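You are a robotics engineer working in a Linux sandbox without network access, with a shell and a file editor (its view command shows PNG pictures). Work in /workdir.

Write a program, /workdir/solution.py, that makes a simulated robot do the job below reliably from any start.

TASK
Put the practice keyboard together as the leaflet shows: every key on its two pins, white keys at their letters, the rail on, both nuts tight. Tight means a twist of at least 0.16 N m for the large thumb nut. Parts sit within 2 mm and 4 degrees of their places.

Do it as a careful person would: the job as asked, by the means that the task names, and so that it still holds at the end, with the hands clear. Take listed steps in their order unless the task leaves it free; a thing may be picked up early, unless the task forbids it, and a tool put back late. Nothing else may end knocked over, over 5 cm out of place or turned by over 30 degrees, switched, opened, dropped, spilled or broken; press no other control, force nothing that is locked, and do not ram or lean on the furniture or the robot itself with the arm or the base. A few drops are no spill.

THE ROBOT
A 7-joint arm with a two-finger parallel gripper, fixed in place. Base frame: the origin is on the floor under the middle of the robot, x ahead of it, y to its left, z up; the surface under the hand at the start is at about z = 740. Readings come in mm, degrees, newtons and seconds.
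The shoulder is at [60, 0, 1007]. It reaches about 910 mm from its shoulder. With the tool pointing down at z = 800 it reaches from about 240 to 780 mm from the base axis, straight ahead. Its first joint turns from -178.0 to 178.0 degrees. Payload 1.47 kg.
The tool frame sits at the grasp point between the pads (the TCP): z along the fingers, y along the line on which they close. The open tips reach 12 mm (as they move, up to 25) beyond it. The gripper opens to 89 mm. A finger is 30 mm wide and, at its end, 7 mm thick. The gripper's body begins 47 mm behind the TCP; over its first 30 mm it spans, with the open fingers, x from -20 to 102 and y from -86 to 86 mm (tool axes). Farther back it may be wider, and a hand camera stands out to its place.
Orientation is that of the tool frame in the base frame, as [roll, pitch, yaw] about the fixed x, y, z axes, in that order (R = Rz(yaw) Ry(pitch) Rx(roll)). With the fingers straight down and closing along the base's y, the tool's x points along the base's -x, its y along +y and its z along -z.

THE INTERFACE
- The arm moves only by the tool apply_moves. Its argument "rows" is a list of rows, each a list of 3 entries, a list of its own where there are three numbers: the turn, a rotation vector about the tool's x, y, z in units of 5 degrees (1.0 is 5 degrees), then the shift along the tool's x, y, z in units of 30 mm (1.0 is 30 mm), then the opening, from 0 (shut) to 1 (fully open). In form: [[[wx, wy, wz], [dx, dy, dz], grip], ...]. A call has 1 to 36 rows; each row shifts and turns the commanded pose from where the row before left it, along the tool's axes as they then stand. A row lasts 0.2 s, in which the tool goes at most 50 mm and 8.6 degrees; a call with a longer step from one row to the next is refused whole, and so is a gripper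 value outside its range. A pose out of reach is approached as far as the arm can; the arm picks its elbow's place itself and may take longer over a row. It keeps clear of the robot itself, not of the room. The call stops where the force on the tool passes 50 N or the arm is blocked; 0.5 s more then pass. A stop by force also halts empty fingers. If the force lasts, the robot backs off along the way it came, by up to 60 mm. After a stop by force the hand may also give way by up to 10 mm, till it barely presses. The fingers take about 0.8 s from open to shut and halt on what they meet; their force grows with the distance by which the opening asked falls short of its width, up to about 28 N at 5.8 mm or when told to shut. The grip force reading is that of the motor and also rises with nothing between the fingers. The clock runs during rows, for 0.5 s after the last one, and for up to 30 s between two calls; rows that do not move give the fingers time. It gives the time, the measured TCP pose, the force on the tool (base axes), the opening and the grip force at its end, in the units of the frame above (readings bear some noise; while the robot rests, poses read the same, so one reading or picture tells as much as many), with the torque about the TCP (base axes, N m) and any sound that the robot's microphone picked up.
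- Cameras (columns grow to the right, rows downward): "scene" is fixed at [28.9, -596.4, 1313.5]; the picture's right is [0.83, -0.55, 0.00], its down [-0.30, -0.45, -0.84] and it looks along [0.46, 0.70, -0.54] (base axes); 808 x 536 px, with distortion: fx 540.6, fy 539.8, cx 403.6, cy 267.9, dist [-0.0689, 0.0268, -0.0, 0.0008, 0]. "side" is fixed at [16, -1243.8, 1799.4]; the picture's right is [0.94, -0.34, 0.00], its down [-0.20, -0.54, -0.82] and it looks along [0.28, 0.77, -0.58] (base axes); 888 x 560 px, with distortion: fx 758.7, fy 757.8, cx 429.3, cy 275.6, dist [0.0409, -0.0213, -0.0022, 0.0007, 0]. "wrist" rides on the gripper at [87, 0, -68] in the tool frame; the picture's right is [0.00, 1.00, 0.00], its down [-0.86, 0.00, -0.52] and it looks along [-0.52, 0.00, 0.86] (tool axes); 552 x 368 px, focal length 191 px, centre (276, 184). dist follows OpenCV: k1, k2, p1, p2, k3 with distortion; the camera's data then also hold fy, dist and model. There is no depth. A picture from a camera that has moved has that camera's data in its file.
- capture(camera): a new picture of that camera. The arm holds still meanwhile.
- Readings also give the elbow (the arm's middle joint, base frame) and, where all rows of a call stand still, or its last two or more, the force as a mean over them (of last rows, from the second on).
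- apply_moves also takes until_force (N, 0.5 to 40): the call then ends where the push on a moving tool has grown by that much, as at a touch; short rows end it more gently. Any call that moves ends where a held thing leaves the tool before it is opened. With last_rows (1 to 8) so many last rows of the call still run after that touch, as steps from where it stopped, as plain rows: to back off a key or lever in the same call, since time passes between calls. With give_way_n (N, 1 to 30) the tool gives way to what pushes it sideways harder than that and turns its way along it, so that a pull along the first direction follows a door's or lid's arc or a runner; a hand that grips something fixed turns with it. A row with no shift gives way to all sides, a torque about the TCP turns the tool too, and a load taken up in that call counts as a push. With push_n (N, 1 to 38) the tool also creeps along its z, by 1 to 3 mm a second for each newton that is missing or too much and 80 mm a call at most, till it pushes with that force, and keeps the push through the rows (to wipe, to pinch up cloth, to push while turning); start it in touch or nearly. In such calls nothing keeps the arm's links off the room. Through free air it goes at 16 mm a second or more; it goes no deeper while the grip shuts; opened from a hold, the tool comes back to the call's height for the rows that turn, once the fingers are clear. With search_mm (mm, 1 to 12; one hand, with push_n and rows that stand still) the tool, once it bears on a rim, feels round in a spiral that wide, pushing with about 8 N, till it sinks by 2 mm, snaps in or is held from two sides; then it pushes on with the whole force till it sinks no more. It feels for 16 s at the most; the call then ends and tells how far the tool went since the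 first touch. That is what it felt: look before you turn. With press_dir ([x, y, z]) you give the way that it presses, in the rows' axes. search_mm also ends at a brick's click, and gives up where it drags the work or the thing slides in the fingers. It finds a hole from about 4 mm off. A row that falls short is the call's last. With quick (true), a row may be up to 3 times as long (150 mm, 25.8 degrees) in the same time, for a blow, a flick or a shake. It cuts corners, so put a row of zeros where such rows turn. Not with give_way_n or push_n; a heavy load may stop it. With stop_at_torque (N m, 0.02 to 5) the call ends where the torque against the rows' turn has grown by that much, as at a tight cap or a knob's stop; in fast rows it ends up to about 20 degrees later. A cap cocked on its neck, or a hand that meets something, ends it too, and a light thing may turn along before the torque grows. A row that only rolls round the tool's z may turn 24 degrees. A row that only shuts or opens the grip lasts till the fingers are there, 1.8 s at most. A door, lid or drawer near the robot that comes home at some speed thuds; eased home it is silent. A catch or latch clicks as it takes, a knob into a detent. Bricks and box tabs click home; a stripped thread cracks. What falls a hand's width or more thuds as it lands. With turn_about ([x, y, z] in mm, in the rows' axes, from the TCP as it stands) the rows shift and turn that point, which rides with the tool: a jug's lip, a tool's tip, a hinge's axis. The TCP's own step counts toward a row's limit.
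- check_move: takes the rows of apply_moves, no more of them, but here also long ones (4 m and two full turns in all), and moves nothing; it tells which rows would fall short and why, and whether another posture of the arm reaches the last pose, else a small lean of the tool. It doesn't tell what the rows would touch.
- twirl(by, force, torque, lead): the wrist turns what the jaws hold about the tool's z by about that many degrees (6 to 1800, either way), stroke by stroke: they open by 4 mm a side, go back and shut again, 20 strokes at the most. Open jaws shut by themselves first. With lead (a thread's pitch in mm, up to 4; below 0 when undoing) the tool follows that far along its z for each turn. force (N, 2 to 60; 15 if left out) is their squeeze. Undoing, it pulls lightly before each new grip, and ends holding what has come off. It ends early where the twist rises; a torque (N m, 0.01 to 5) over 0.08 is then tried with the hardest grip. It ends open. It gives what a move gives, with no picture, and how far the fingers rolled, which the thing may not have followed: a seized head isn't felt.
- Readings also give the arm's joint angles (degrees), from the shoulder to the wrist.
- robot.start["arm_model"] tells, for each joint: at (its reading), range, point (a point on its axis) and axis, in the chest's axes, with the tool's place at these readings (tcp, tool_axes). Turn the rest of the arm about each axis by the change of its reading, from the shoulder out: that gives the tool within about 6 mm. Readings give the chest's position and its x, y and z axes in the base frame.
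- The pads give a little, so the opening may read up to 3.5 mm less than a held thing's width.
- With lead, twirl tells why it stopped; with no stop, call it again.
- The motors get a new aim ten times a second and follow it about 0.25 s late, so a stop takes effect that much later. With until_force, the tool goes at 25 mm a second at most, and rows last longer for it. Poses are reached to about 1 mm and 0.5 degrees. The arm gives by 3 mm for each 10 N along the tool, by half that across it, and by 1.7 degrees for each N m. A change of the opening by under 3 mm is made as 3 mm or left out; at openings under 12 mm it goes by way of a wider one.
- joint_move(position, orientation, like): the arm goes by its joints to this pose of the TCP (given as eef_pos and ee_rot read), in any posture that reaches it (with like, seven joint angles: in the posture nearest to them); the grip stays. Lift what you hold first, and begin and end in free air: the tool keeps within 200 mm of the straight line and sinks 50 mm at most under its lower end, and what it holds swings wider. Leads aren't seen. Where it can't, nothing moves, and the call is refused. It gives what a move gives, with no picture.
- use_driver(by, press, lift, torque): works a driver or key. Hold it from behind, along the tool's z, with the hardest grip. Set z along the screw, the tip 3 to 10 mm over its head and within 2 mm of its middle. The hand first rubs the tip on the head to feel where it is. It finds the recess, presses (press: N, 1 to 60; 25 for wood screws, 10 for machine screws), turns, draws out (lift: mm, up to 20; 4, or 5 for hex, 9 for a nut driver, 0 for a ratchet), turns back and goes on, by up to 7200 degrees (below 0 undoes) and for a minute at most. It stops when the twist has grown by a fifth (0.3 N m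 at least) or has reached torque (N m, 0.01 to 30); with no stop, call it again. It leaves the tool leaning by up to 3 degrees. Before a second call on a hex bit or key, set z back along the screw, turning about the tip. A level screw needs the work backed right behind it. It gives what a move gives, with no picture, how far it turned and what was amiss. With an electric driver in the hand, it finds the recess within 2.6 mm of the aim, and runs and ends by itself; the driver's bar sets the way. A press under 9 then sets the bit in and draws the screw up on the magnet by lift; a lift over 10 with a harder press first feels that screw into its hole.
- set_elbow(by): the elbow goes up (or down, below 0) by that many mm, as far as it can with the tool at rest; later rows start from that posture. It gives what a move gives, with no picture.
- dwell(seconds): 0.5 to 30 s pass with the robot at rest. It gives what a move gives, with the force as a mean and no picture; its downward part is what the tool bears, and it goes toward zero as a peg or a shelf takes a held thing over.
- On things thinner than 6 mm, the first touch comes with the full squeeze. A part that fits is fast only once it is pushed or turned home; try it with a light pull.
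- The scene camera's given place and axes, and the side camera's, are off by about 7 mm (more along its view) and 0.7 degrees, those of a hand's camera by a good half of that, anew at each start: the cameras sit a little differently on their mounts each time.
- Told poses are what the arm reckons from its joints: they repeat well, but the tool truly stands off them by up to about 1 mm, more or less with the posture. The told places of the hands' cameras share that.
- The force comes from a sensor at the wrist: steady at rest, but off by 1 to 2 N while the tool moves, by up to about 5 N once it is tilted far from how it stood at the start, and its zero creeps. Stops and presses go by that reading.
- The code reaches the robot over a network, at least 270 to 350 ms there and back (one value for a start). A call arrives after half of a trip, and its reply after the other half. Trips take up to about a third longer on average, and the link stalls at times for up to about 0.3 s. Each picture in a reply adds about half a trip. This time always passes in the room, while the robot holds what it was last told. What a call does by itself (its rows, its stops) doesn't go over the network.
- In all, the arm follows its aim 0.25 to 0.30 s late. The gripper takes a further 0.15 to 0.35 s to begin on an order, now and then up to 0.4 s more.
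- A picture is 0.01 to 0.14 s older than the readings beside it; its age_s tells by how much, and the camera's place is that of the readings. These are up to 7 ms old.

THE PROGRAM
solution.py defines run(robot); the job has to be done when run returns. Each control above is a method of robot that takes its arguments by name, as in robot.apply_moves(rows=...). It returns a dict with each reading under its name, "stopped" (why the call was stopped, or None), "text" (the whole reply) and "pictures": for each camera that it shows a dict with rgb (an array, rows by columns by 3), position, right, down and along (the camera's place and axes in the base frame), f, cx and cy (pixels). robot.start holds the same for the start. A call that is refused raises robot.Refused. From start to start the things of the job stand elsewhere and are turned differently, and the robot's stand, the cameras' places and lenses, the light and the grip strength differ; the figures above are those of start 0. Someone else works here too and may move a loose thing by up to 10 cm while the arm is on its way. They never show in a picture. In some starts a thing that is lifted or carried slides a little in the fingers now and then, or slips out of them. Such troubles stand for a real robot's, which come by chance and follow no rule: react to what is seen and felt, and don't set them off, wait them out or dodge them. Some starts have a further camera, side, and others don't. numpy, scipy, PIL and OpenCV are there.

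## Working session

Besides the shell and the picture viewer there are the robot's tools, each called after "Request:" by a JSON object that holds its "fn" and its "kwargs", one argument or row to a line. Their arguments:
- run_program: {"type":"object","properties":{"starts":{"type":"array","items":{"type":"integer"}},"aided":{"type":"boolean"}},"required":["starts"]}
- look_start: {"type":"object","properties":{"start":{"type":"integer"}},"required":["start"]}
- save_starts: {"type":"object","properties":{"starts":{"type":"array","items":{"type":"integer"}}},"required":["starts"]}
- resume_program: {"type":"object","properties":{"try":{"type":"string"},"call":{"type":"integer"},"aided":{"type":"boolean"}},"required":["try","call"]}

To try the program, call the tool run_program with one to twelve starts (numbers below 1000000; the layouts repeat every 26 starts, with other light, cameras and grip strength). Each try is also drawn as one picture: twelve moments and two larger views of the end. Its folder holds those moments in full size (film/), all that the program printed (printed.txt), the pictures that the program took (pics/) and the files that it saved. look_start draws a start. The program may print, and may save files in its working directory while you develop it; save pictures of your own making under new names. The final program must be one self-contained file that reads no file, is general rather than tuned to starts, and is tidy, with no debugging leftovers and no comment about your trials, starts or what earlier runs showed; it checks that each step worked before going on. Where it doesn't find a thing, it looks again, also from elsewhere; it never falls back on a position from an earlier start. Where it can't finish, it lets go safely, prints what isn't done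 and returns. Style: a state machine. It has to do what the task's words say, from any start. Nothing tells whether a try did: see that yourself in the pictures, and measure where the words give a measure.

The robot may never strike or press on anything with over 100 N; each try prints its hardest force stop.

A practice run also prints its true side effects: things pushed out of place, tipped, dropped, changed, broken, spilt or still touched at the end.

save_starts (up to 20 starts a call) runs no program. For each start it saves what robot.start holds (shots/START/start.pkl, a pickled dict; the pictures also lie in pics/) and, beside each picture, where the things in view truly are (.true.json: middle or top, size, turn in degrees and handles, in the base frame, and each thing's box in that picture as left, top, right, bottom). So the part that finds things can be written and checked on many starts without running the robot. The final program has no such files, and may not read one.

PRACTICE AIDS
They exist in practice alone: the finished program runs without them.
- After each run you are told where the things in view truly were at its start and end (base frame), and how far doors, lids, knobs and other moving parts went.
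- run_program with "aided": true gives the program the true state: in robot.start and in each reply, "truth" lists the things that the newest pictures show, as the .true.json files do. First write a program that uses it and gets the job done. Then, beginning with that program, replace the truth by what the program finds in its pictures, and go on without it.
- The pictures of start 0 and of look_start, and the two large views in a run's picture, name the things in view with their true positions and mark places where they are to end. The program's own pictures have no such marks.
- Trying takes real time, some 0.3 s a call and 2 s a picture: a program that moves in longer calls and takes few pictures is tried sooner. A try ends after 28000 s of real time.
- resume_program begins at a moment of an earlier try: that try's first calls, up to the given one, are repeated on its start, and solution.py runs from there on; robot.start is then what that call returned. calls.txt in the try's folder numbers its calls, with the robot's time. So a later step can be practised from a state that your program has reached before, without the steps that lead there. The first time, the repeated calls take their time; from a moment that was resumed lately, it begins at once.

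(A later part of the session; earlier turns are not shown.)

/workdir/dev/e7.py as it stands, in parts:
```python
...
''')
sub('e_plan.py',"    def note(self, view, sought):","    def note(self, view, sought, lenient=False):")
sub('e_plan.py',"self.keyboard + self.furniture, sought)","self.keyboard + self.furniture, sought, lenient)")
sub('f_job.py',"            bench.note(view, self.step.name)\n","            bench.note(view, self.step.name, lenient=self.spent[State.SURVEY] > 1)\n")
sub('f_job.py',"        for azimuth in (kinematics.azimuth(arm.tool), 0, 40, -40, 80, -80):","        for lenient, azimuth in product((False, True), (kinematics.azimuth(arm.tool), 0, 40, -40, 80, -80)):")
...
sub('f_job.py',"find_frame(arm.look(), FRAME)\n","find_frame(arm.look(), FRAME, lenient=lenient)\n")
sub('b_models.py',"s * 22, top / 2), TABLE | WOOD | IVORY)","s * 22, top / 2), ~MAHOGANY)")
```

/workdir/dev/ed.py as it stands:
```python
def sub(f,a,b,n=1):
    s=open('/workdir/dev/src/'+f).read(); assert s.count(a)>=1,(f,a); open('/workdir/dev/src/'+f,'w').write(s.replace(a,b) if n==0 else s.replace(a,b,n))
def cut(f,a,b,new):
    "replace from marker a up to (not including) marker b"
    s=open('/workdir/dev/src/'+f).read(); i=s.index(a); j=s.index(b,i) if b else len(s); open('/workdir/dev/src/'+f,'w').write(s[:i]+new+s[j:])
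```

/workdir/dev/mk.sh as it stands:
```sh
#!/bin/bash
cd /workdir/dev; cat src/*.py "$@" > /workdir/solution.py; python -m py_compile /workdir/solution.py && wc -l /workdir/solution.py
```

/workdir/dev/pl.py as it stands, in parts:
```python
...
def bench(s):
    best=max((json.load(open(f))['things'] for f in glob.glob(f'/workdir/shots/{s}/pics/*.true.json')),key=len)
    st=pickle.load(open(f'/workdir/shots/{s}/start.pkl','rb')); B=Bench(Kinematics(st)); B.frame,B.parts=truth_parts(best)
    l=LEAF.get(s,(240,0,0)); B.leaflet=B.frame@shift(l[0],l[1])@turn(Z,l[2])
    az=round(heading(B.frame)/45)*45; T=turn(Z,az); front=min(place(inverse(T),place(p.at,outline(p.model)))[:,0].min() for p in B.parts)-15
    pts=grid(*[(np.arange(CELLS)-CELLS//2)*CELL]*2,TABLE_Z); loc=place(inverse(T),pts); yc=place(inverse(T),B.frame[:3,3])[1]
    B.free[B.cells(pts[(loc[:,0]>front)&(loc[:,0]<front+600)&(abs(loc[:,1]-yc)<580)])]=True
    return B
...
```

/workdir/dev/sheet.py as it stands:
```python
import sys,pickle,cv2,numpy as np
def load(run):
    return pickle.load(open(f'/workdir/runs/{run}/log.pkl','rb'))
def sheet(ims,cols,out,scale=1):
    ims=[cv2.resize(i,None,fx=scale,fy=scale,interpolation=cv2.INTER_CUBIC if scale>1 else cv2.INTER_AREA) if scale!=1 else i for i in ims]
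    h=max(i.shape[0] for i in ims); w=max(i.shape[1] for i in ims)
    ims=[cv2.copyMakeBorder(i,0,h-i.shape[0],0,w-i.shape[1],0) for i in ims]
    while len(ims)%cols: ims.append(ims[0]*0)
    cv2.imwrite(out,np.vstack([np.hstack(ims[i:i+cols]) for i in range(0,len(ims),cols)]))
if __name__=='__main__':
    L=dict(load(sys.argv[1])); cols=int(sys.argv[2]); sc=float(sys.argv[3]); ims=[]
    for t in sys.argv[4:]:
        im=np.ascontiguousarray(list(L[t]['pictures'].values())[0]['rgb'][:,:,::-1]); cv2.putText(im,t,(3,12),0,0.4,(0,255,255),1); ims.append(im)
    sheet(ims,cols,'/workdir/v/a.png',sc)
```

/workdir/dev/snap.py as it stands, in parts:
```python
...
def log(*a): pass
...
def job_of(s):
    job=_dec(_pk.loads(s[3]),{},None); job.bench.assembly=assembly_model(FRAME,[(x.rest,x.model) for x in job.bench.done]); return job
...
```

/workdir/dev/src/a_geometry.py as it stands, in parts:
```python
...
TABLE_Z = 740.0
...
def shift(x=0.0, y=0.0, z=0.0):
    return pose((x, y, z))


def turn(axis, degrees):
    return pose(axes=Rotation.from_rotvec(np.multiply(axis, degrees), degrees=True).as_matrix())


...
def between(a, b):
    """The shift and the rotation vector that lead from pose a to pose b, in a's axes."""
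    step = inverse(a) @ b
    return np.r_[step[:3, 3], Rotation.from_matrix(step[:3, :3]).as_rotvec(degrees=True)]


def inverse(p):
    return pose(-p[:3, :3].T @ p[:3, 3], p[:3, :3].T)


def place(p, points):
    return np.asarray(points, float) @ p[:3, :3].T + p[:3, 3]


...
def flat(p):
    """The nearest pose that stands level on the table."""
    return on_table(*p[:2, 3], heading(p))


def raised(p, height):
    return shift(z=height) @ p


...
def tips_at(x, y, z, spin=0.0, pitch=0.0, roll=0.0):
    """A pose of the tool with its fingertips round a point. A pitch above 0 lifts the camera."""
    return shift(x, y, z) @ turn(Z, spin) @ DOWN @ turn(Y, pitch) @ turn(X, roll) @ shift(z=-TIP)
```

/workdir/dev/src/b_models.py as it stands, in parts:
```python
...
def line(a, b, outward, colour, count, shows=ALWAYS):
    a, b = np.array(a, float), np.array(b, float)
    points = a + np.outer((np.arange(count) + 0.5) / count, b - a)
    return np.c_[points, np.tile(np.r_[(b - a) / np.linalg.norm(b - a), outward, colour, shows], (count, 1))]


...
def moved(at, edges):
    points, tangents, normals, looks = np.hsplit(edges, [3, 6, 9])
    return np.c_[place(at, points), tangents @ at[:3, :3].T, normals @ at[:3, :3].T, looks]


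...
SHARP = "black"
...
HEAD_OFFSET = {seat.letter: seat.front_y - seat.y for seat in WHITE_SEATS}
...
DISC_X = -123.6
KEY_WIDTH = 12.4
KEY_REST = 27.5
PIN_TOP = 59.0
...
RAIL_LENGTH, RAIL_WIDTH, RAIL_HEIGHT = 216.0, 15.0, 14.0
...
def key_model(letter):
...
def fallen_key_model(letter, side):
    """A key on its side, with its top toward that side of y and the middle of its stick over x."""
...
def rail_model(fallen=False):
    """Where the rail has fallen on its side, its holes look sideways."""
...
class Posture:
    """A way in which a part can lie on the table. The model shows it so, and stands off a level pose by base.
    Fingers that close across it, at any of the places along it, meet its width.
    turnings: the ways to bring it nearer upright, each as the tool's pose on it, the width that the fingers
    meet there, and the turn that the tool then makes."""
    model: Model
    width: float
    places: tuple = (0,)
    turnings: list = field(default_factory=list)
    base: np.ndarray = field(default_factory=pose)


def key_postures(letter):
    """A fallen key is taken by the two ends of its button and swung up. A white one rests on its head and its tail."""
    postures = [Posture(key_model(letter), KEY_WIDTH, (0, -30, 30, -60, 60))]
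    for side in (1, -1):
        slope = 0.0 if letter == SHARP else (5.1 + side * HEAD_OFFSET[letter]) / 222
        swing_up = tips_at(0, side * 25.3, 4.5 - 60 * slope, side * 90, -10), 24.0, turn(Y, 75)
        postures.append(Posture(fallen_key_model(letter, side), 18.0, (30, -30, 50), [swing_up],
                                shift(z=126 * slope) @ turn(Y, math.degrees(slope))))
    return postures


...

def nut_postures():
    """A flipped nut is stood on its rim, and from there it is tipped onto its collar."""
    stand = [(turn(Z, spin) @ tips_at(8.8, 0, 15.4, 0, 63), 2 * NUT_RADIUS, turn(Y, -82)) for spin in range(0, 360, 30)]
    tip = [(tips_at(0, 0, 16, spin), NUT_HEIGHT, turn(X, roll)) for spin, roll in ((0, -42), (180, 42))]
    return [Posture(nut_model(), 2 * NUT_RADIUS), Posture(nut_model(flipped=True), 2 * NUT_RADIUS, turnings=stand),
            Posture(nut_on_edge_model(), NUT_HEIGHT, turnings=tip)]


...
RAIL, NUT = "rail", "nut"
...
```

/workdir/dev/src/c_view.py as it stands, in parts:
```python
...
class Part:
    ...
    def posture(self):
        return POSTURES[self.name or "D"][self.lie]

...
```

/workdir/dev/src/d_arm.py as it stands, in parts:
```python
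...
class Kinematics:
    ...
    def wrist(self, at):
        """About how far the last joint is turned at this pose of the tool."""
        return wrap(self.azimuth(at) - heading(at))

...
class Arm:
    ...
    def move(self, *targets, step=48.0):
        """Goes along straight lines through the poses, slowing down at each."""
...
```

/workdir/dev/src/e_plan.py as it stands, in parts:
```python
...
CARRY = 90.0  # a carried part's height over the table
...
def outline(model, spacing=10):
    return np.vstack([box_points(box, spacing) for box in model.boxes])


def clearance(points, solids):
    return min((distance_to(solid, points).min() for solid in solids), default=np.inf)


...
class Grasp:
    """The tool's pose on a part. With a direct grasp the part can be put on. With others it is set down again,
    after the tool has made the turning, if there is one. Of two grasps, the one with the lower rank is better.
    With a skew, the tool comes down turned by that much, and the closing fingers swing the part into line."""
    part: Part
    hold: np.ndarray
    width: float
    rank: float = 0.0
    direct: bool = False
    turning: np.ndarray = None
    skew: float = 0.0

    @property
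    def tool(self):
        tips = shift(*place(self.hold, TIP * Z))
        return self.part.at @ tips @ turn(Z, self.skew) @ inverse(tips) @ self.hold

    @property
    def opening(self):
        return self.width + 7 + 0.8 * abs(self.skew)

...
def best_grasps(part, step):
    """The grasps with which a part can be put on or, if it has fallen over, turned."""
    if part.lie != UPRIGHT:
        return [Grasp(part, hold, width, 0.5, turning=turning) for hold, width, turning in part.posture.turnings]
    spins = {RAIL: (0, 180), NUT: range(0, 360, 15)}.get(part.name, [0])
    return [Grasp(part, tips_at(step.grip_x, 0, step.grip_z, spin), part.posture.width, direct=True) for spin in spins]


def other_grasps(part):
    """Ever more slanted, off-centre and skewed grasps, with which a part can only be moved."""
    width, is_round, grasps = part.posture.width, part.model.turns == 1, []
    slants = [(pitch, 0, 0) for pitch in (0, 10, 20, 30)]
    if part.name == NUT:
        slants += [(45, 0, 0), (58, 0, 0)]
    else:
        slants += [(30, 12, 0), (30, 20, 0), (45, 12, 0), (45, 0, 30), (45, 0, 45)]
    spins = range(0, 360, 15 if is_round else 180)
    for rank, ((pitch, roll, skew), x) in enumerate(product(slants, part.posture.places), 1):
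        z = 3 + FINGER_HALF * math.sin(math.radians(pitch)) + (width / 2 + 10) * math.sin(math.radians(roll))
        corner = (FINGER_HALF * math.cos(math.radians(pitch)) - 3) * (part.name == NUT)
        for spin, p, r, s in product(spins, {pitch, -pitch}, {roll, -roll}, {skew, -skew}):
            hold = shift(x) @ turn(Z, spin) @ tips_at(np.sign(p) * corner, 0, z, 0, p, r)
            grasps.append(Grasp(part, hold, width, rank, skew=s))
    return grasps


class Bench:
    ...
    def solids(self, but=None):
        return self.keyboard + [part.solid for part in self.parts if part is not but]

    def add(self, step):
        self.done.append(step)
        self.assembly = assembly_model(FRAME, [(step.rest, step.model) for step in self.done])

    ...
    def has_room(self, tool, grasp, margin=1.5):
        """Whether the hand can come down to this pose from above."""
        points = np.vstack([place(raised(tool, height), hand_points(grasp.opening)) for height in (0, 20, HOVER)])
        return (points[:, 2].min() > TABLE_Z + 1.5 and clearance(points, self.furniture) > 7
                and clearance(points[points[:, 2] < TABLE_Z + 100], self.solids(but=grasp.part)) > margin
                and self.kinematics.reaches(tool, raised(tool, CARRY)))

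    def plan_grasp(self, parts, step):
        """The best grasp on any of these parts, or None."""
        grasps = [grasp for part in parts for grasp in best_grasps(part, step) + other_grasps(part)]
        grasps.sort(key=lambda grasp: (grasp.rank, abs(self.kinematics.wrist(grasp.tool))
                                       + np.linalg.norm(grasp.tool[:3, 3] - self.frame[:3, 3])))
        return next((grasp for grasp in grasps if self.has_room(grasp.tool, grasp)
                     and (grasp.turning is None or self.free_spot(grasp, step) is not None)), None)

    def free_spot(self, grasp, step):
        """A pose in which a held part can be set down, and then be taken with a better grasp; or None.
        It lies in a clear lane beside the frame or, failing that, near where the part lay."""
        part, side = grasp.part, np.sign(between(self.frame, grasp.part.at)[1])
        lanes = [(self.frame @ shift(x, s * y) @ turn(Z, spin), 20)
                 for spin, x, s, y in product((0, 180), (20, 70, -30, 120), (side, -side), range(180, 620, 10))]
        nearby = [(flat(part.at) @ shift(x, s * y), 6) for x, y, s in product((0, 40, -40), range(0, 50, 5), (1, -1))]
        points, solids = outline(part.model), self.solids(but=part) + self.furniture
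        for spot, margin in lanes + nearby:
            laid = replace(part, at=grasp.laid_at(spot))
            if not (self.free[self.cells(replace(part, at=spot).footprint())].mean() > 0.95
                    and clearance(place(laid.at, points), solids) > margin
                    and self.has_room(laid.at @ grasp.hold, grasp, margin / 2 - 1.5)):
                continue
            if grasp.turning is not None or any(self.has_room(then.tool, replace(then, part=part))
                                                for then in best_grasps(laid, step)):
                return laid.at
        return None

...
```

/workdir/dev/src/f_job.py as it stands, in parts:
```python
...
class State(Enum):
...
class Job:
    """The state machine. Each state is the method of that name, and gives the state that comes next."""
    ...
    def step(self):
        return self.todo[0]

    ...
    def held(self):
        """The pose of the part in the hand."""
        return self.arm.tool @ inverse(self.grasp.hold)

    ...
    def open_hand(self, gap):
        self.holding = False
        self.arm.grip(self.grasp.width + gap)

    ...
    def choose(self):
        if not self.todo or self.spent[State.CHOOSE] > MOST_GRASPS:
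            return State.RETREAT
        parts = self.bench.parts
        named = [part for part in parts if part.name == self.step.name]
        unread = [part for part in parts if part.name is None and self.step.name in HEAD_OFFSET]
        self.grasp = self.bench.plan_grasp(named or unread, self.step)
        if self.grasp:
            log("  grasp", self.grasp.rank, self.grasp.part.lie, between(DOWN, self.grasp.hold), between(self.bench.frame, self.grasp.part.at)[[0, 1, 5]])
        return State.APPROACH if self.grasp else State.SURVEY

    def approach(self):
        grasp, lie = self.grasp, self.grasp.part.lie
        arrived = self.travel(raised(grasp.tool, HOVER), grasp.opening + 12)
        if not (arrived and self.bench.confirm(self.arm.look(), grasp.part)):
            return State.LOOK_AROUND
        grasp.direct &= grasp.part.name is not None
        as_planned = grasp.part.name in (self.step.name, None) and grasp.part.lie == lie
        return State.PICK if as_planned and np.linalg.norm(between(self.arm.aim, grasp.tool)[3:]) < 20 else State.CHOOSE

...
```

View /workdir/v/a.png

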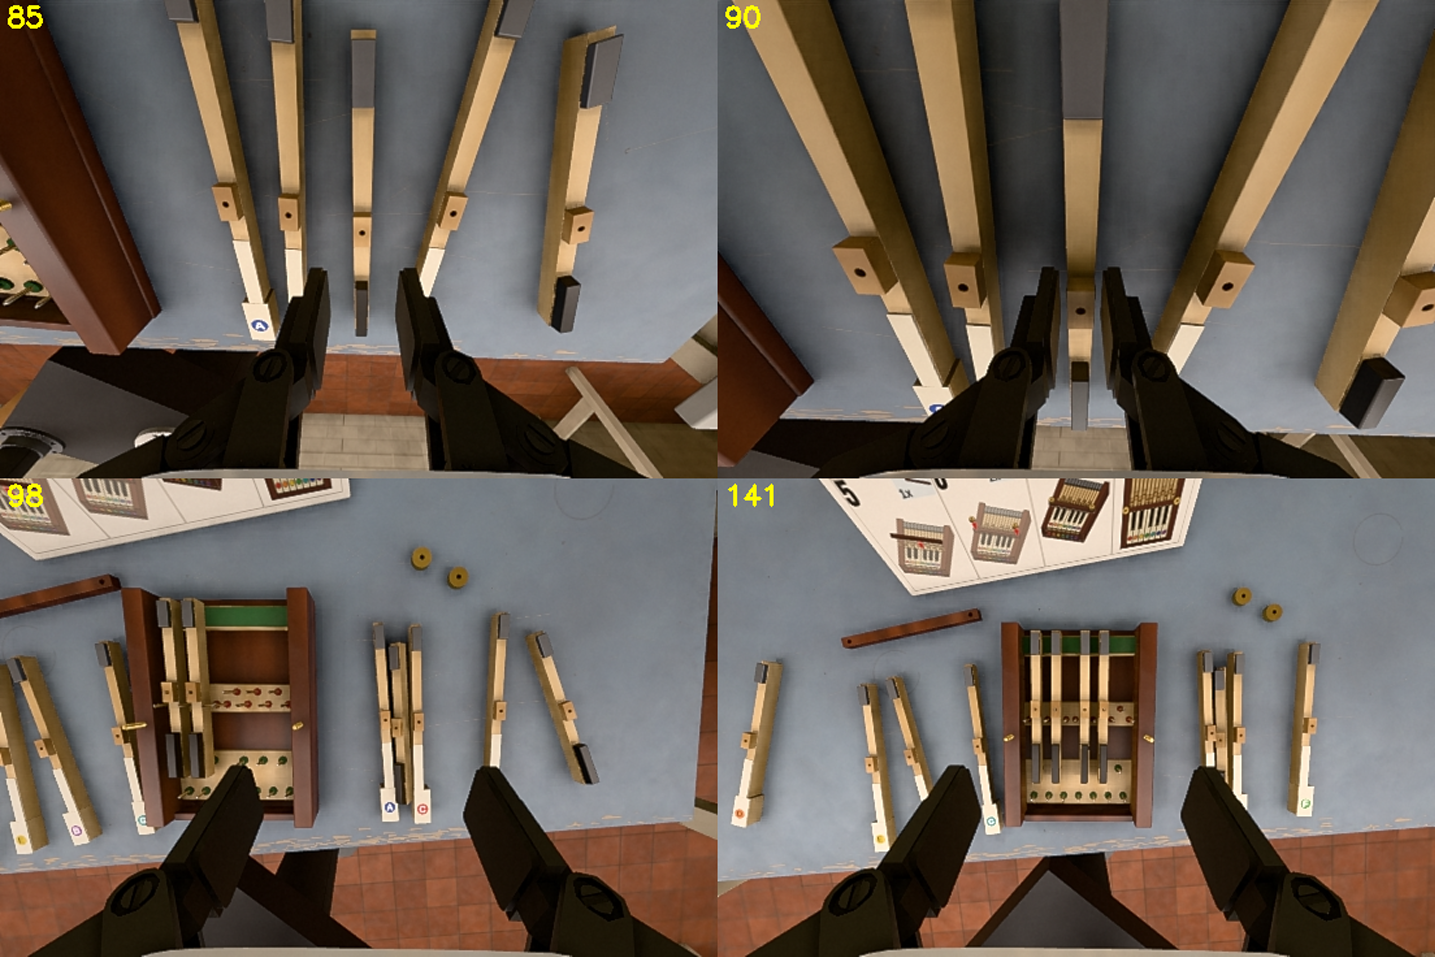

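```bash
cd /workdir/dev; ls; cat snap.py; cat lib.py | head -50; cd ../runs; for f in 0*/log.txt; do grep -B6 -A3 "left the tool" $f | grep -E "grasp |brought|PICK|CARRY|SET_DOWN|left the" | grep -E "grasp |brought|#" | cut -c1-150 | sed "s|^|$(dirname $f) |"; done | grep brought | head -40
```

```text
ba.py
base.py
cal.pkl
cams0.pkl
cams_frame.pkl
col.pkl
dbg.py
e1.py
e2.py
e3.py
e4.py
e5.py
e6.py
e7.py
e8.py
ed.py
efit.py
ex1.py
ex2.py
ex3.py
fin.py
geo.py
kin.py
kp.pkl
lay.py
lib.py
m1.py
m2.py
mk.sh
n1.py
n2.py
n3.py
n_head.py
names.py
nuts.py
nutstat.py
pl.py
pl2.py
reg.py
res.py
sheet.py
smoke.py
snap.py
src
src_011
src_017
src_bak_046
story.py
summ.py
t1.py
t10.py
t2.py
t3.py
t4.py
t5.py
t6.py
t7.py
t8.py
t9.py
u1.py
u2.py
u3.py
u4.py
u5.py
u6.py
u7.py
v.py
w1.py
w10.py
w2.py
w3.py
w4.py
w5.py
w6.py
w7.py
w8.py
w9.py
x1.py
x2.py
x3.py
x4.py
x5.py
x6.py
x7.py
x8.py
y1.py
y2.py
y3.py
y4.py
z1.py
z2.py
z3.py
z4.py
exec(open("/workdir/dev/lib.py").read())
import os; _cwd=os.getcwd(); os.chdir('/tmp'); exec(open('/workdir/dev/dbg.py').read()); os.chdir(_cwd)
def log(*a): pass
def snaps(D,state=None):
    for s in D['snaps']:
        if state in (None,s[0]): yield s
def job_of(s):
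    job=_dec(_pk.loads(s[3]),{},None); job.bench.assembly=assembly_model(FRAME,[(x.rest,x.model) for x in job.bench.done]); return job
def after(V,D,s): return next(i for i,d in enumerate(D['views']) if d['clock']>=s[2])
import glob,pickle,sys
exec(''.join(open(f).read() for f in sorted(glob.glob('/workdir/dev/src/*.py'))))
np.set_printoptions(precision=2,suppress=True,linewidth=160)
from sheet import sheet
STARTS=[0,1,2,5,7,10,15,17,19,20,21,24]
def mkview(d,mount=NOMINAL_MOUNT):
    p=d['pictures']['wrist']; A=np.array([p['right'],p['down'],p['along']]).T
    R=Rotation.from_matrix(A@NOMINAL_MOUNT[:3,:3].T).as_matrix()
    return View(p,pose(d['eef_pos'],R),d['opening'],mount)
def logs(s): return dict(pickle.load(open(f'/workdir/runs/005_start{s}/log.pkl','rb'))), pickle.load(open(f'/workdir/runs/005_start{s}/truth.pkl','rb'))
def bgr(v,sc=1):
    im=np.ascontiguousarray(v.rgb[:,:,::-1]).astype(np.uint8)
    return cv2.resize(im,None,fx=sc,fy=sc,interpolation=cv2.INTER_CUBIC) if sc!=1 else im
def draw(im,v,model,at,sc,solids=(),reach=1.5):
    seen,ok,tg,n=v.find_edges(at,model.edges,reach,[(at,model),*solids]); uv=v.project(place(at,model.edges[:,:3]))
    for p,q,o,s in zip(uv,tg,ok,seen):
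        if s:
            e=np.linalg.norm(p-q); p=((p+.5)*sc-.5).round().astype(int)
            cv2.circle(im,tuple(map(int,p)),1,(255,0,255) if not o else (0,255,0) if e<.6 else (0,0,255),-1)
    return im
def hand_outline(im,v,sc):
    c,_=cv2.findContours(cv2.resize((~v.clear).astype(np.uint8),None,fx=sc,fy=sc,interpolation=cv2.INTER_NEAREST),cv2.RETR_LIST,cv2.CHAIN_APPROX_NONE); cv2.drawContours(im,c,-1,(255,255,0),1); return im
def runlog(run):
    D=pickle.load(open(f'/workdir/runs/{run}/log.pkl','rb'))
    V=[View(d,d['tool'],d['opening'],d['mount']) for d in D['views']]
    return V,D
def show(V,idx,cols=3,sc=1,out='/workdir/v/a.png',crop=None):
    ims=[]
    for i in idx:
        im=bgr(V[i],sc)
        if crop: im=np.ascontiguousarray(im[crop[0]*sc:crop[1]*sc,crop[2]*sc:crop[3]*sc])
        cv2.putText(im,str(i),(3,14),0,.5,(0,255,255),1); ims.append(im)
    sheet(ims,cols,out)
016_start13   brought False 0.0 [ 0.1 -0.1  0. ] [  -8.24 -192.21   89.8 ]
017_start1   brought False 0.0 [0.3 0.4 0.7] [  17.51 -291.55   85.59]
017_start1   brought False 0.0 [0.2 0.3 0.1] [  88.98 -368.42   89.7 ]
017_start1   brought False 0.0 [0.4 0.1 0.3] [244.49 177.51  89.24]
017_start11   brought False 0.0 [ 0.6 -0.1 -0.8] [-11.47 -95.74  98.15]
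017_start12   brought False 0.0 [-0.5  0.2 -0.5] [ 12.79 146.73  89.7 ]
017_start12   brought False 0.0 [-0.7  0.3 -0.5] [ 10.33 337.05  90.3 ]
017_start12   brought False 0.0 [-0.8  0.6 -0.7] [ 188.53 -261.59   89.2 ]
017_start2   brought False 0.0 [0.  0.5 0.1] [-54.74 174.66  85.5 ]
017_start2   brought False 0.0 [-0.1  0.2  0. ] [-55.54 171.9   90.3 ]
017_start4   brought False 0.0 [-0.4  0.3  0. ] [-57.17 438.64  88.3 ]
017_start4   brought False 0.0 [-0.3  0.2  0.8] [  33.9  -366.22   81.91]
017_start4   brought False 0.0 [-0.5  0.1 -0.2] [ 20.12 180.23  90.4 ]
017_start6   brought False 0.0 [-0.3 -0.9 -0.4] [ 18.31 387.71  90.5 ]
017_start9   brought False 0.0 [-0.3 -0.2 -0.1] [  -0.08 -320.87   80.81]
017_start9   brought False 0.0 [-0.2 -0.2  0.1] [-19.77 227.23  89.7 ]
017_start9   brought False 0.0 [ 0.1 -0.3  0.2] [  18.17 -182.58   90.3 ]
032_start18   brought False 0.0 [ 0.4 -0.1  0.1] [ 98.65 404.81  91.2 ]
032_start19   brought False 0.0 [ 0.1 -0.2 -0.1] [145.74 244.02  89.9 ]
032_start21   brought False 0.0 [ 0.   0.  -0.7] [-41.65 153.13  90.1 ]
032_start21   brought False 0.0 [-0.3  0.1  0. ] [  -6.94 -106.81   89.79]
032_start23   brought False 0.0 [ 0.2  0.3 -0.1] [-18.85 391.36  88.9 ]
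039_start27   brought 0.0 [0.4 0.5 0.7] [  92.58 -366.26   91.2 ]
039_start27   brought 0.0 [ 0.1 -0.1  0.6] [  14.05 -164.36   89.9 ]
039_start30   brought 0.0 [-0.2  0.  -0.7] [-59.14 188.45  90.1 ]
039_start31   brought 0.0 [-1.   1.2  0.8] [ 221.09 -225.27   89.38]
039_start46   brought 0.0 [ 0.5  0.  -0.5] [ 83.03 203.43  90.58]
039_start48   brought 0.0 [0.5 0.  0. ] [  -3.52 -132.34   89.82]
039_start48   brought 0.0 [ 0.2  0.5 -0.2] [-26.62 196.23  90.4 ]
```

```bash
cd /workdir/runs; python - <<'EOF'
import glob,re
for f in sorted(glob.glob('0[1-4]*/log.txt')):
    L=open(f).read().split('\n'); g=None
    for i,l in enumerate(L):
        if l.startswith('  grasp'): g=re.findall(r'\[([^\]]*)\]',l)[-1]
        if l.startswith('#'): st=l
        if re.match(r'  brought (False )?0\.0',l):
            nxt=next((re.findall(r'\[([^\]]*)\]',x)[-1] for x in L[i:] if x.startswith('  grasp')),'')
            r=lambda s:[round(float(v)) for v in s.split()]
            print(f[:11],st.split()[2:],'from',r(g or ''),'stop',r(re.findall(r'\[([^\]]*)\]',l)[-1]),'next',r(nxt))
EOF
cat /workdir/dev/z4.py | head -60
```

```text
016_start13 ['CARRY', 'A'] from [-8, -192, 6] stop [-8, -192, 90] next [-12, -193, 6]
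017_start1/ ['CARRY', 'black'] from [18, -292, 1] stop [18, -292, 86] next [13, -291, 1]
017_start1/ ['CARRY', 'F'] from [89, -368, -3] stop [89, -368, 90] next [86, -368, -4]
017_start1/ ['SET_DOWN', 'rail'] from [244, 179, 90] stop [244, 178, 89] next [256, 167, 81]
017_start11 ['CARRY', 'nut'] from [20, -180, 0] stop [-11, -96, 98] next [-20, 142, -43]
017_start12 ['CARRY', 'G'] from [14, 147, 3] stop [13, 147, 90] next [15, 148, 3]
017_start12 ['CARRY', 'B'] from [11, 337, 16] stop [10, 337, 90] next [12, 338, 16]
017_start12 ['CARRY', 'nut'] from [189, -262, -42] stop [189, -262, 89] next [190, -228, -42]
017_start2/ ['CARRY', 'G'] from [-56, 174, 1] stop [-55, 175, 86] next [-57, 175, 1]
017_start2/ ['CARRY', 'G'] from [-57, 175, 1] stop [-56, 172, 90] next []
017_start4/ ['SET_DOWN', 'D'] from [-56, 440, 15] stop [-57, 439, 88] next [-56, 439, 14]
017_start4/ ['CARRY', 'F'] from [33, -365, 10] stop [34, -366, 82] next [32, -364, 9]
017_start4/ ['CARRY', 'rail'] from [20, 180, 0] stop [20, 180, 90] next [21, 229, -1]
017_start6/ ['CARRY', 'black'] from [19, 387, 1] stop [18, 388, 90] next [18, 388, 1]
017_start9/ ['CARRY', 'black'] from [1, -321, 2] stop [0, -321, 81] next [-36, 360, 1]
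017_start9/ ['CARRY', 'B'] from [-20, 228, 3] stop [-20, 227, 90] next [-19, 228, 4]
017_start9/ ['CARRY', 'nut'] from [20, -180, 0] stop [18, -183, 90] next [19, -183, -41]
032_start18 ['CARRY', 'D'] from [99, 405, 9] stop [99, 405, 91] next [96, 404, 10]
032_start19 ['CARRY', 'rail'] from [145, 245, 95] stop [146, 244, 90] next [142, 244, 96]
032_start21 ['CARRY', 'G'] from [-41, 154, 7] stop [-42, 153, 90] next [-47, 151, 7]
032_start21 ['CARRY', 'A'] from [-42, -222, 2] stop [-7, -107, 90] next [-27, -168, 1]
032_start23 ['CARRY', 'black'] from [-22, 388, 2] stop [-19, 391, 89] next [-24, 390, 5]
039_start27 ['CARRY', 'F'] from [90, -365, -3] stop [93, -366, 91] next [90, -364, -2]
039_start27 ['CARRY', 'nut'] from [20, -180, 0] stop [14, -164, 90] next [21, -181, 43]
039_start30 ['CARRY', 'B'] from [-77, 257, 6] stop [-59, 188, 90] next [-72, 233, 5]
039_start31 ['SET_DOWN', 'nut'] from [222, -225, -50] stop [221, -225, 89] next [191, -259, 23]
039_start46 ['SET_DOWN', 'rail'] from [275, 275, -26] stop [83, 203, 91] next [144, 224, -12]
039_start48 ['SET_DOWN', 'black'] from [0, -133, 2] stop [-4, -132, 90] next [-4, -128, -3]
039_start48 ['CARRY', 'black'] from [-30, 190, 0] stop [-27, 196, 90] next [-27, 195, -6]
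from lib import *
V,D=runlog('032_start22'); v=V[27]; at=D['frame']@shift(-0.1,-133.8)@turn(Z,1.9); M=MODELS[SHARP]
at=fit([v],M,at,(4,4,0,0,0,3),(8,5,3,1.5)).at
print([round(float(v.lookup(v.chance(k),place(at,p)).mean()),2) for p,k in M.patches], colour_score(v,M,at[None]))
im=bgr(v,2)
for p,k in M.patches:
    for q,c in zip(v.project(place(at,p)),v.lookup(v.chance(k),place(at,p))): cv2.circle(im,tuple(map(int,q*2+.5)),2,(0,255,0) if c==1 else (0,0,255) if c==0 else (0,255,255),-1)
W,_=runlog('032_start21')
sheet([im,bgr(W[77],2)],2,'/workdir/v/a.png')
```

```bash
cd /workdir/dev; cp -r src src_047; python - <<'EOF'
from ed import *
sub('b_models.py','''    turnings: the ways to bring it nearer upright, each as the tool's pose on it, the width that the fingers
    meet there, and the turn that the tool then makes."""
    model: Model
    width: float
    places: tuple = (0,)
    turnings''','''    pinches: the ways to take it by what stands out, where something lies close beside it; each as the tool's pose
    on it and the width that the fingers meet there.
    turnings: the ways to bring it nearer upright, each given like a pinch, with the turn that the tool then makes."""
    model: Model
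    width: float
    places: tuple = (0,)
    pinches: list = field(default_factory=list)
    turnings''')
cut('b_models.py','def key_postures','def nut_postures','''def pinches_at(places, spin=0):
    """Pinches from both ways round, for places given as x, y, the height of the fingertips and the width."""
    return [(tips_at(x, y, z, spin + half_turn), width) for x, y, z, width in places for half_turn in (0, 180)]


def key_postures(letter):
    """A fallen key is taken by the two ends of its button and swung up. A white one rests on its head and its tail."""
    front, tail = (-110, 110) if letter == SHARP else (-145, 126)
    pinches = pinches_at([(x, 0, 21, KEY_WIDTH) for x in (0, 12, -12)])
    pinches += pinches_at([(0, y, 21, BUTTON_LENGTH) for y in (0, 10, -10, 15, -15)], 90)
    if letter == SHARP:
        pinches += pinches_at([(-66, 0, 21, 11.0), (tail, 0, 3, KEY_WIDTH), (front, 0, 3, KEY_WIDTH)])
    else:
        pinches += pinches_at([(tail, 0, 3, KEY_WIDTH), *((x, HEAD_OFFSET[letter], 3, 22.6) for x in (-120, front))])
    postures = [Posture(key_model(letter), KEY_WIDTH, (0, -30, 30, -60, 60), pinches)]
    for side in (1, -1):
        slope = 0.0 if letter == SHARP else (5.1 + side * HEAD_OFFSET[letter]) / 222
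        ends = [(x, side * (height / 2 - 9), 3 + (x - 126) * slope, height)
                for x, height in ((tail, 23.0), (front, 31.0 if letter == SHARP else 19.5))]
        swing_up = tips_at(0, side * 25.3, 4.5 - 60 * slope, side * 90, -10), BUTTON_LENGTH, turn(Y, 75)
        postures.append(Posture(fallen_key_model(letter, side), 18.0, (30, -30, 50), pinches_at(ends), [swing_up],
                                shift(z=126 * slope) @ turn(Y, math.degrees(slope))))
    return postures


def rail_postures():
    """A fallen rail is taken by its upper edge and rolled till it tips onto the next face."""
    rolls = [(tips_at(0, 0, 10.8, spin), RAIL_HEIGHT, turn(X, roll)) for spin in (0, 180) for roll in (55, -55)]
    return [Posture(rail_model(fallen), width, (0, -30, 30, -60, 60),
                    pinches_at([(x, 0, 3, width) for x in (90, -90, 108, -108)]), turnings)
            for fallen, width, turnings in ((False, RAIL_WIDTH, []), (True, RAIL_HEIGHT, rolls))]


''')
sub('b_models.py','KEY_WIDTH = 12.4\n','KEY_WIDTH, BUTTON_LENGTH = 12.4, 24.0\n')
sub('e_plan.py','''"""Ever more slanted, off-centre and skewed grasps, with which a part can only be moved."""''','''"""Ever more slanted, off-centre and skewed grasps, and then the pinches. With these a part can only be moved."""''')
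sub('e_plan.py','''            grasps.append(Grasp(part, hold, width, rank, skew=s))
    return grasps
''','''            grasps.append(Grasp(part, hold, width, rank, skew=s))
    return grasps + [Grasp(part, hold, width, grasps[-1].rank + 1 + index // 2)
                     for index, (hold, width) in enumerate(part.posture.pinches)]
''')
cut('e_plan.py','    def plan_grasp','    def free_spot','''    def plan_grasp(self, parts, step):
        """The best grasp on any of these parts, or None."""
        return self.best_of([grasp for part in parts for grasp in best_grasps(part, step) + other_grasps(part)], step)

    def plan_clearing(self, parts, step):
        """The best grasp on something that lies close beside one of these parts, or None."""
        points = np.vstack([place(part.at, outline(part.model)) for part in parts])
        near = [other for other in self.parts if other not in parts and clearance(points, [other.solid]) < 14]
        return self.best_of([replace(grasp, clears=True) for other in near for grasp in other_grasps(other)], step)

    def best_of(self, grasps, step):
        grasps.sort(key=lambda grasp: (grasp.rank, abs(self.kinematics.wrist(grasp.tool))
                                       + np.linalg.norm(grasp.tool[:3, 3] - self.frame[:3, 3])))
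        return next((grasp for grasp in grasps if self.has_room(grasp.tool, grasp)
                     and (grasp.turning is None or self.free_spot(grasp, step) is not None)), None)

''')
sub('e_plan.py','''    skew: float = 0.0
''','''    skew: float = 0.0
    clears: bool = False
''')
sub('e_plan.py','''swing the part into line."""''','''swing the part into line.
    A grasp that clears is for a part that lies in the way of the one that is needed."""''')
sub('f_job.py','''        self.grasp = self.bench.plan_grasp(named or unread, self.step)
''','''        self.grasp = self.bench.plan_grasp(named or unread, self.step)
        if self.grasp is None and (named or unread):
            self.grasp = self.bench.plan_clearing(named or unread, self.step)
''')
sub('f_job.py','''        as_planned = grasp.part.name in (self.step.name, None) and grasp.part.lie == lie
''','''        as_planned = (grasp.clears or grasp.part.name in (self.step.name, None)) and grasp.part.lie == lie
''')
sub('f_job.py','''log("  grasp", self.grasp.rank,''','''log("  grasp", self.grasp.part.name, self.grasp.clears, self.grasp.rank,''')
EOF
cat > mc.py <<'EOF'
exec(open('/workdir/dev/snap.py').read())
import time,multiprocessing as mp
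def one(seed):
    rng=np.random.default_rng(seed)
    s=SN[rng.integers(len(SN))]; job=job_of(s); b=job.bench; step=job.step
    c=[p for p in b.parts if p.name==step.name]
    if not c: return None
    p=min(c,key=lambda p:abs(between(b.frame,p.at)[1])); y=between(b.frame,p.at)[1]
    d=rng.uniform(15,110)
    if abs(y)-d<95: return None
    p.lie=int(rng.choice([0,0,0,1,2])); base=flat(p.at)
    loc=inverse(b.frame)@base
    mk=lambda dy:b.frame@shift(dx,-np.sign(y)*d+dy)@loc@turn(Z,da)@p.posture.base
    dx,da=rng.uniform(-12,12),rng.uniform(-4,4)
    pts=outline(p.model,5); gap=rng.uniform(1.2,5)
    for dy in sorted(np.arange(-30,30.),key=abs):
        if clearance(place(mk(dy),pts),b.solids(but=p))>gap and abs(between(b.frame,mk(dy))[1])>110: break
    else: return None
    p.at=mk(dy); out=[]; t=time.process_time()
    for _ in range(4):
        g=b.plan_grasp([p],step)
        if g: out.append(g.rank if g.rank<=(45 if p.lie==0 else 27) else f'pinch{g.rank-(45 if p.lie==0 else 27)}'); break
        g=b.plan_clearing([p],step)
        if not g: out.append('NONE'); break
        spot=b.free_spot(g,step)
        if spot is None: out.append('NOSPOT'); break
        g.part.at=spot; out.append('clear')
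    near=clearance(place(p.at,pts),b.keyboard)<14
    return min(p.lie,1),tuple('ok' if not isinstance(o,str) else o for o in out),'frame' if near else '',time.process_time()-t,seed
SN=[]
for r in glob.glob('/workdir/runs/039_*'):
    D=pickle.load(open(r+'/log.pkl','rb')); S=D['snaps']
    SN+=[s for s in S if s[0]=='CHOOSE' and s[2]<430]
SN=[s for s in SN if job_of(s).todo and job_of(s).step.name not in (RAIL,NUT)]
if __name__=='__main__':
    R=[r for r in mp.Pool().map(one,range(int(sys.argv[1]))) if r]
    for k,n in sorted(Counter(r[:3] for r in R).items()): print(k,n)
    print(len(R),'max time',max(r[3] for r in R),[r[4] for r in R if r[1][-1] in('NONE','NOSPOT')])
EOF
nproc; time OMP_NUM_THREADS=1 OPENBLAS_NUM_THREADS=1 python mc.py 400
```

```text
2
(0, ('clear', 'pinch5'), 'frame') 1
(0, ('ok',), '') 126
(0, ('ok',), 'frame') 21
(0, ('pinch1',), '') 5
(0, ('pinch4',), '') 3
(0, ('pinch4',), 'frame') 1
(0, ('pinch5',), '') 1
(0, ('pinch5',), 'frame') 2
(0, ('pinch6',), '') 2
(0, ('pinch6',), 'frame') 4
(0, ('pinch9',), '') 1
(1, ('clear', 'clear', 'ok'), '') 1
(1, ('clear', 'ok'), '') 3
(1, ('clear', 'ok'), 'frame') 4
(1, ('ok',), '') 114
(1, ('ok',), 'frame') 16
(1, ('pinch1',), '') 1
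306 max time 2.779208777000001 []
real	0m44.659s
user	1m25.382s
sys	0m0.591s
```

```bash
cd /workdir/dev; cat > x9.py <<'EOF'


_carry, _dropped, _steps = Job.carry, set(), leaflet_steps
def leaflet_steps(): return _steps()[:13]
def _truth(job):
    out = []
    for t in (job.robot.truth or []):
        out.append(str(t)[:0])
    return out
def _drop_carry(self):
    n = len(self.todo)
    if n in _dropped: return _carry(self)
    _dropped.add(n)
    arm, b = self.arm, self.bench
    rng = np.random.default_rng(int(abs(b.frame[0, 3]) * 10) + n)
    y = between(b.frame, self.held)[1]
    room = abs(y) - (135 if self.step.name != RAIL else 230)
    if room < 20: return _carry(self)
    d = rng.uniform(20, min(room, 110))
    up = raised(arm.aim, CARRY - (self.held[2, 3] - TABLE_Z))
    way = b.frame[:3, :3] @ np.array([0, -np.sign(y) * d, 0])
    arm.move(up, shift(*way) @ up, step=35)
    log('  DROP', self.step.name, between(b.frame, self.held)[[0, 1, 5]])
    self.open_hand(8)
    return State.LOOK_AROUND
Job.carry = _drop_carry
EOF
./mk.sh dbg.py x9.py
```

```text
1712 /workdir/solution.py
```

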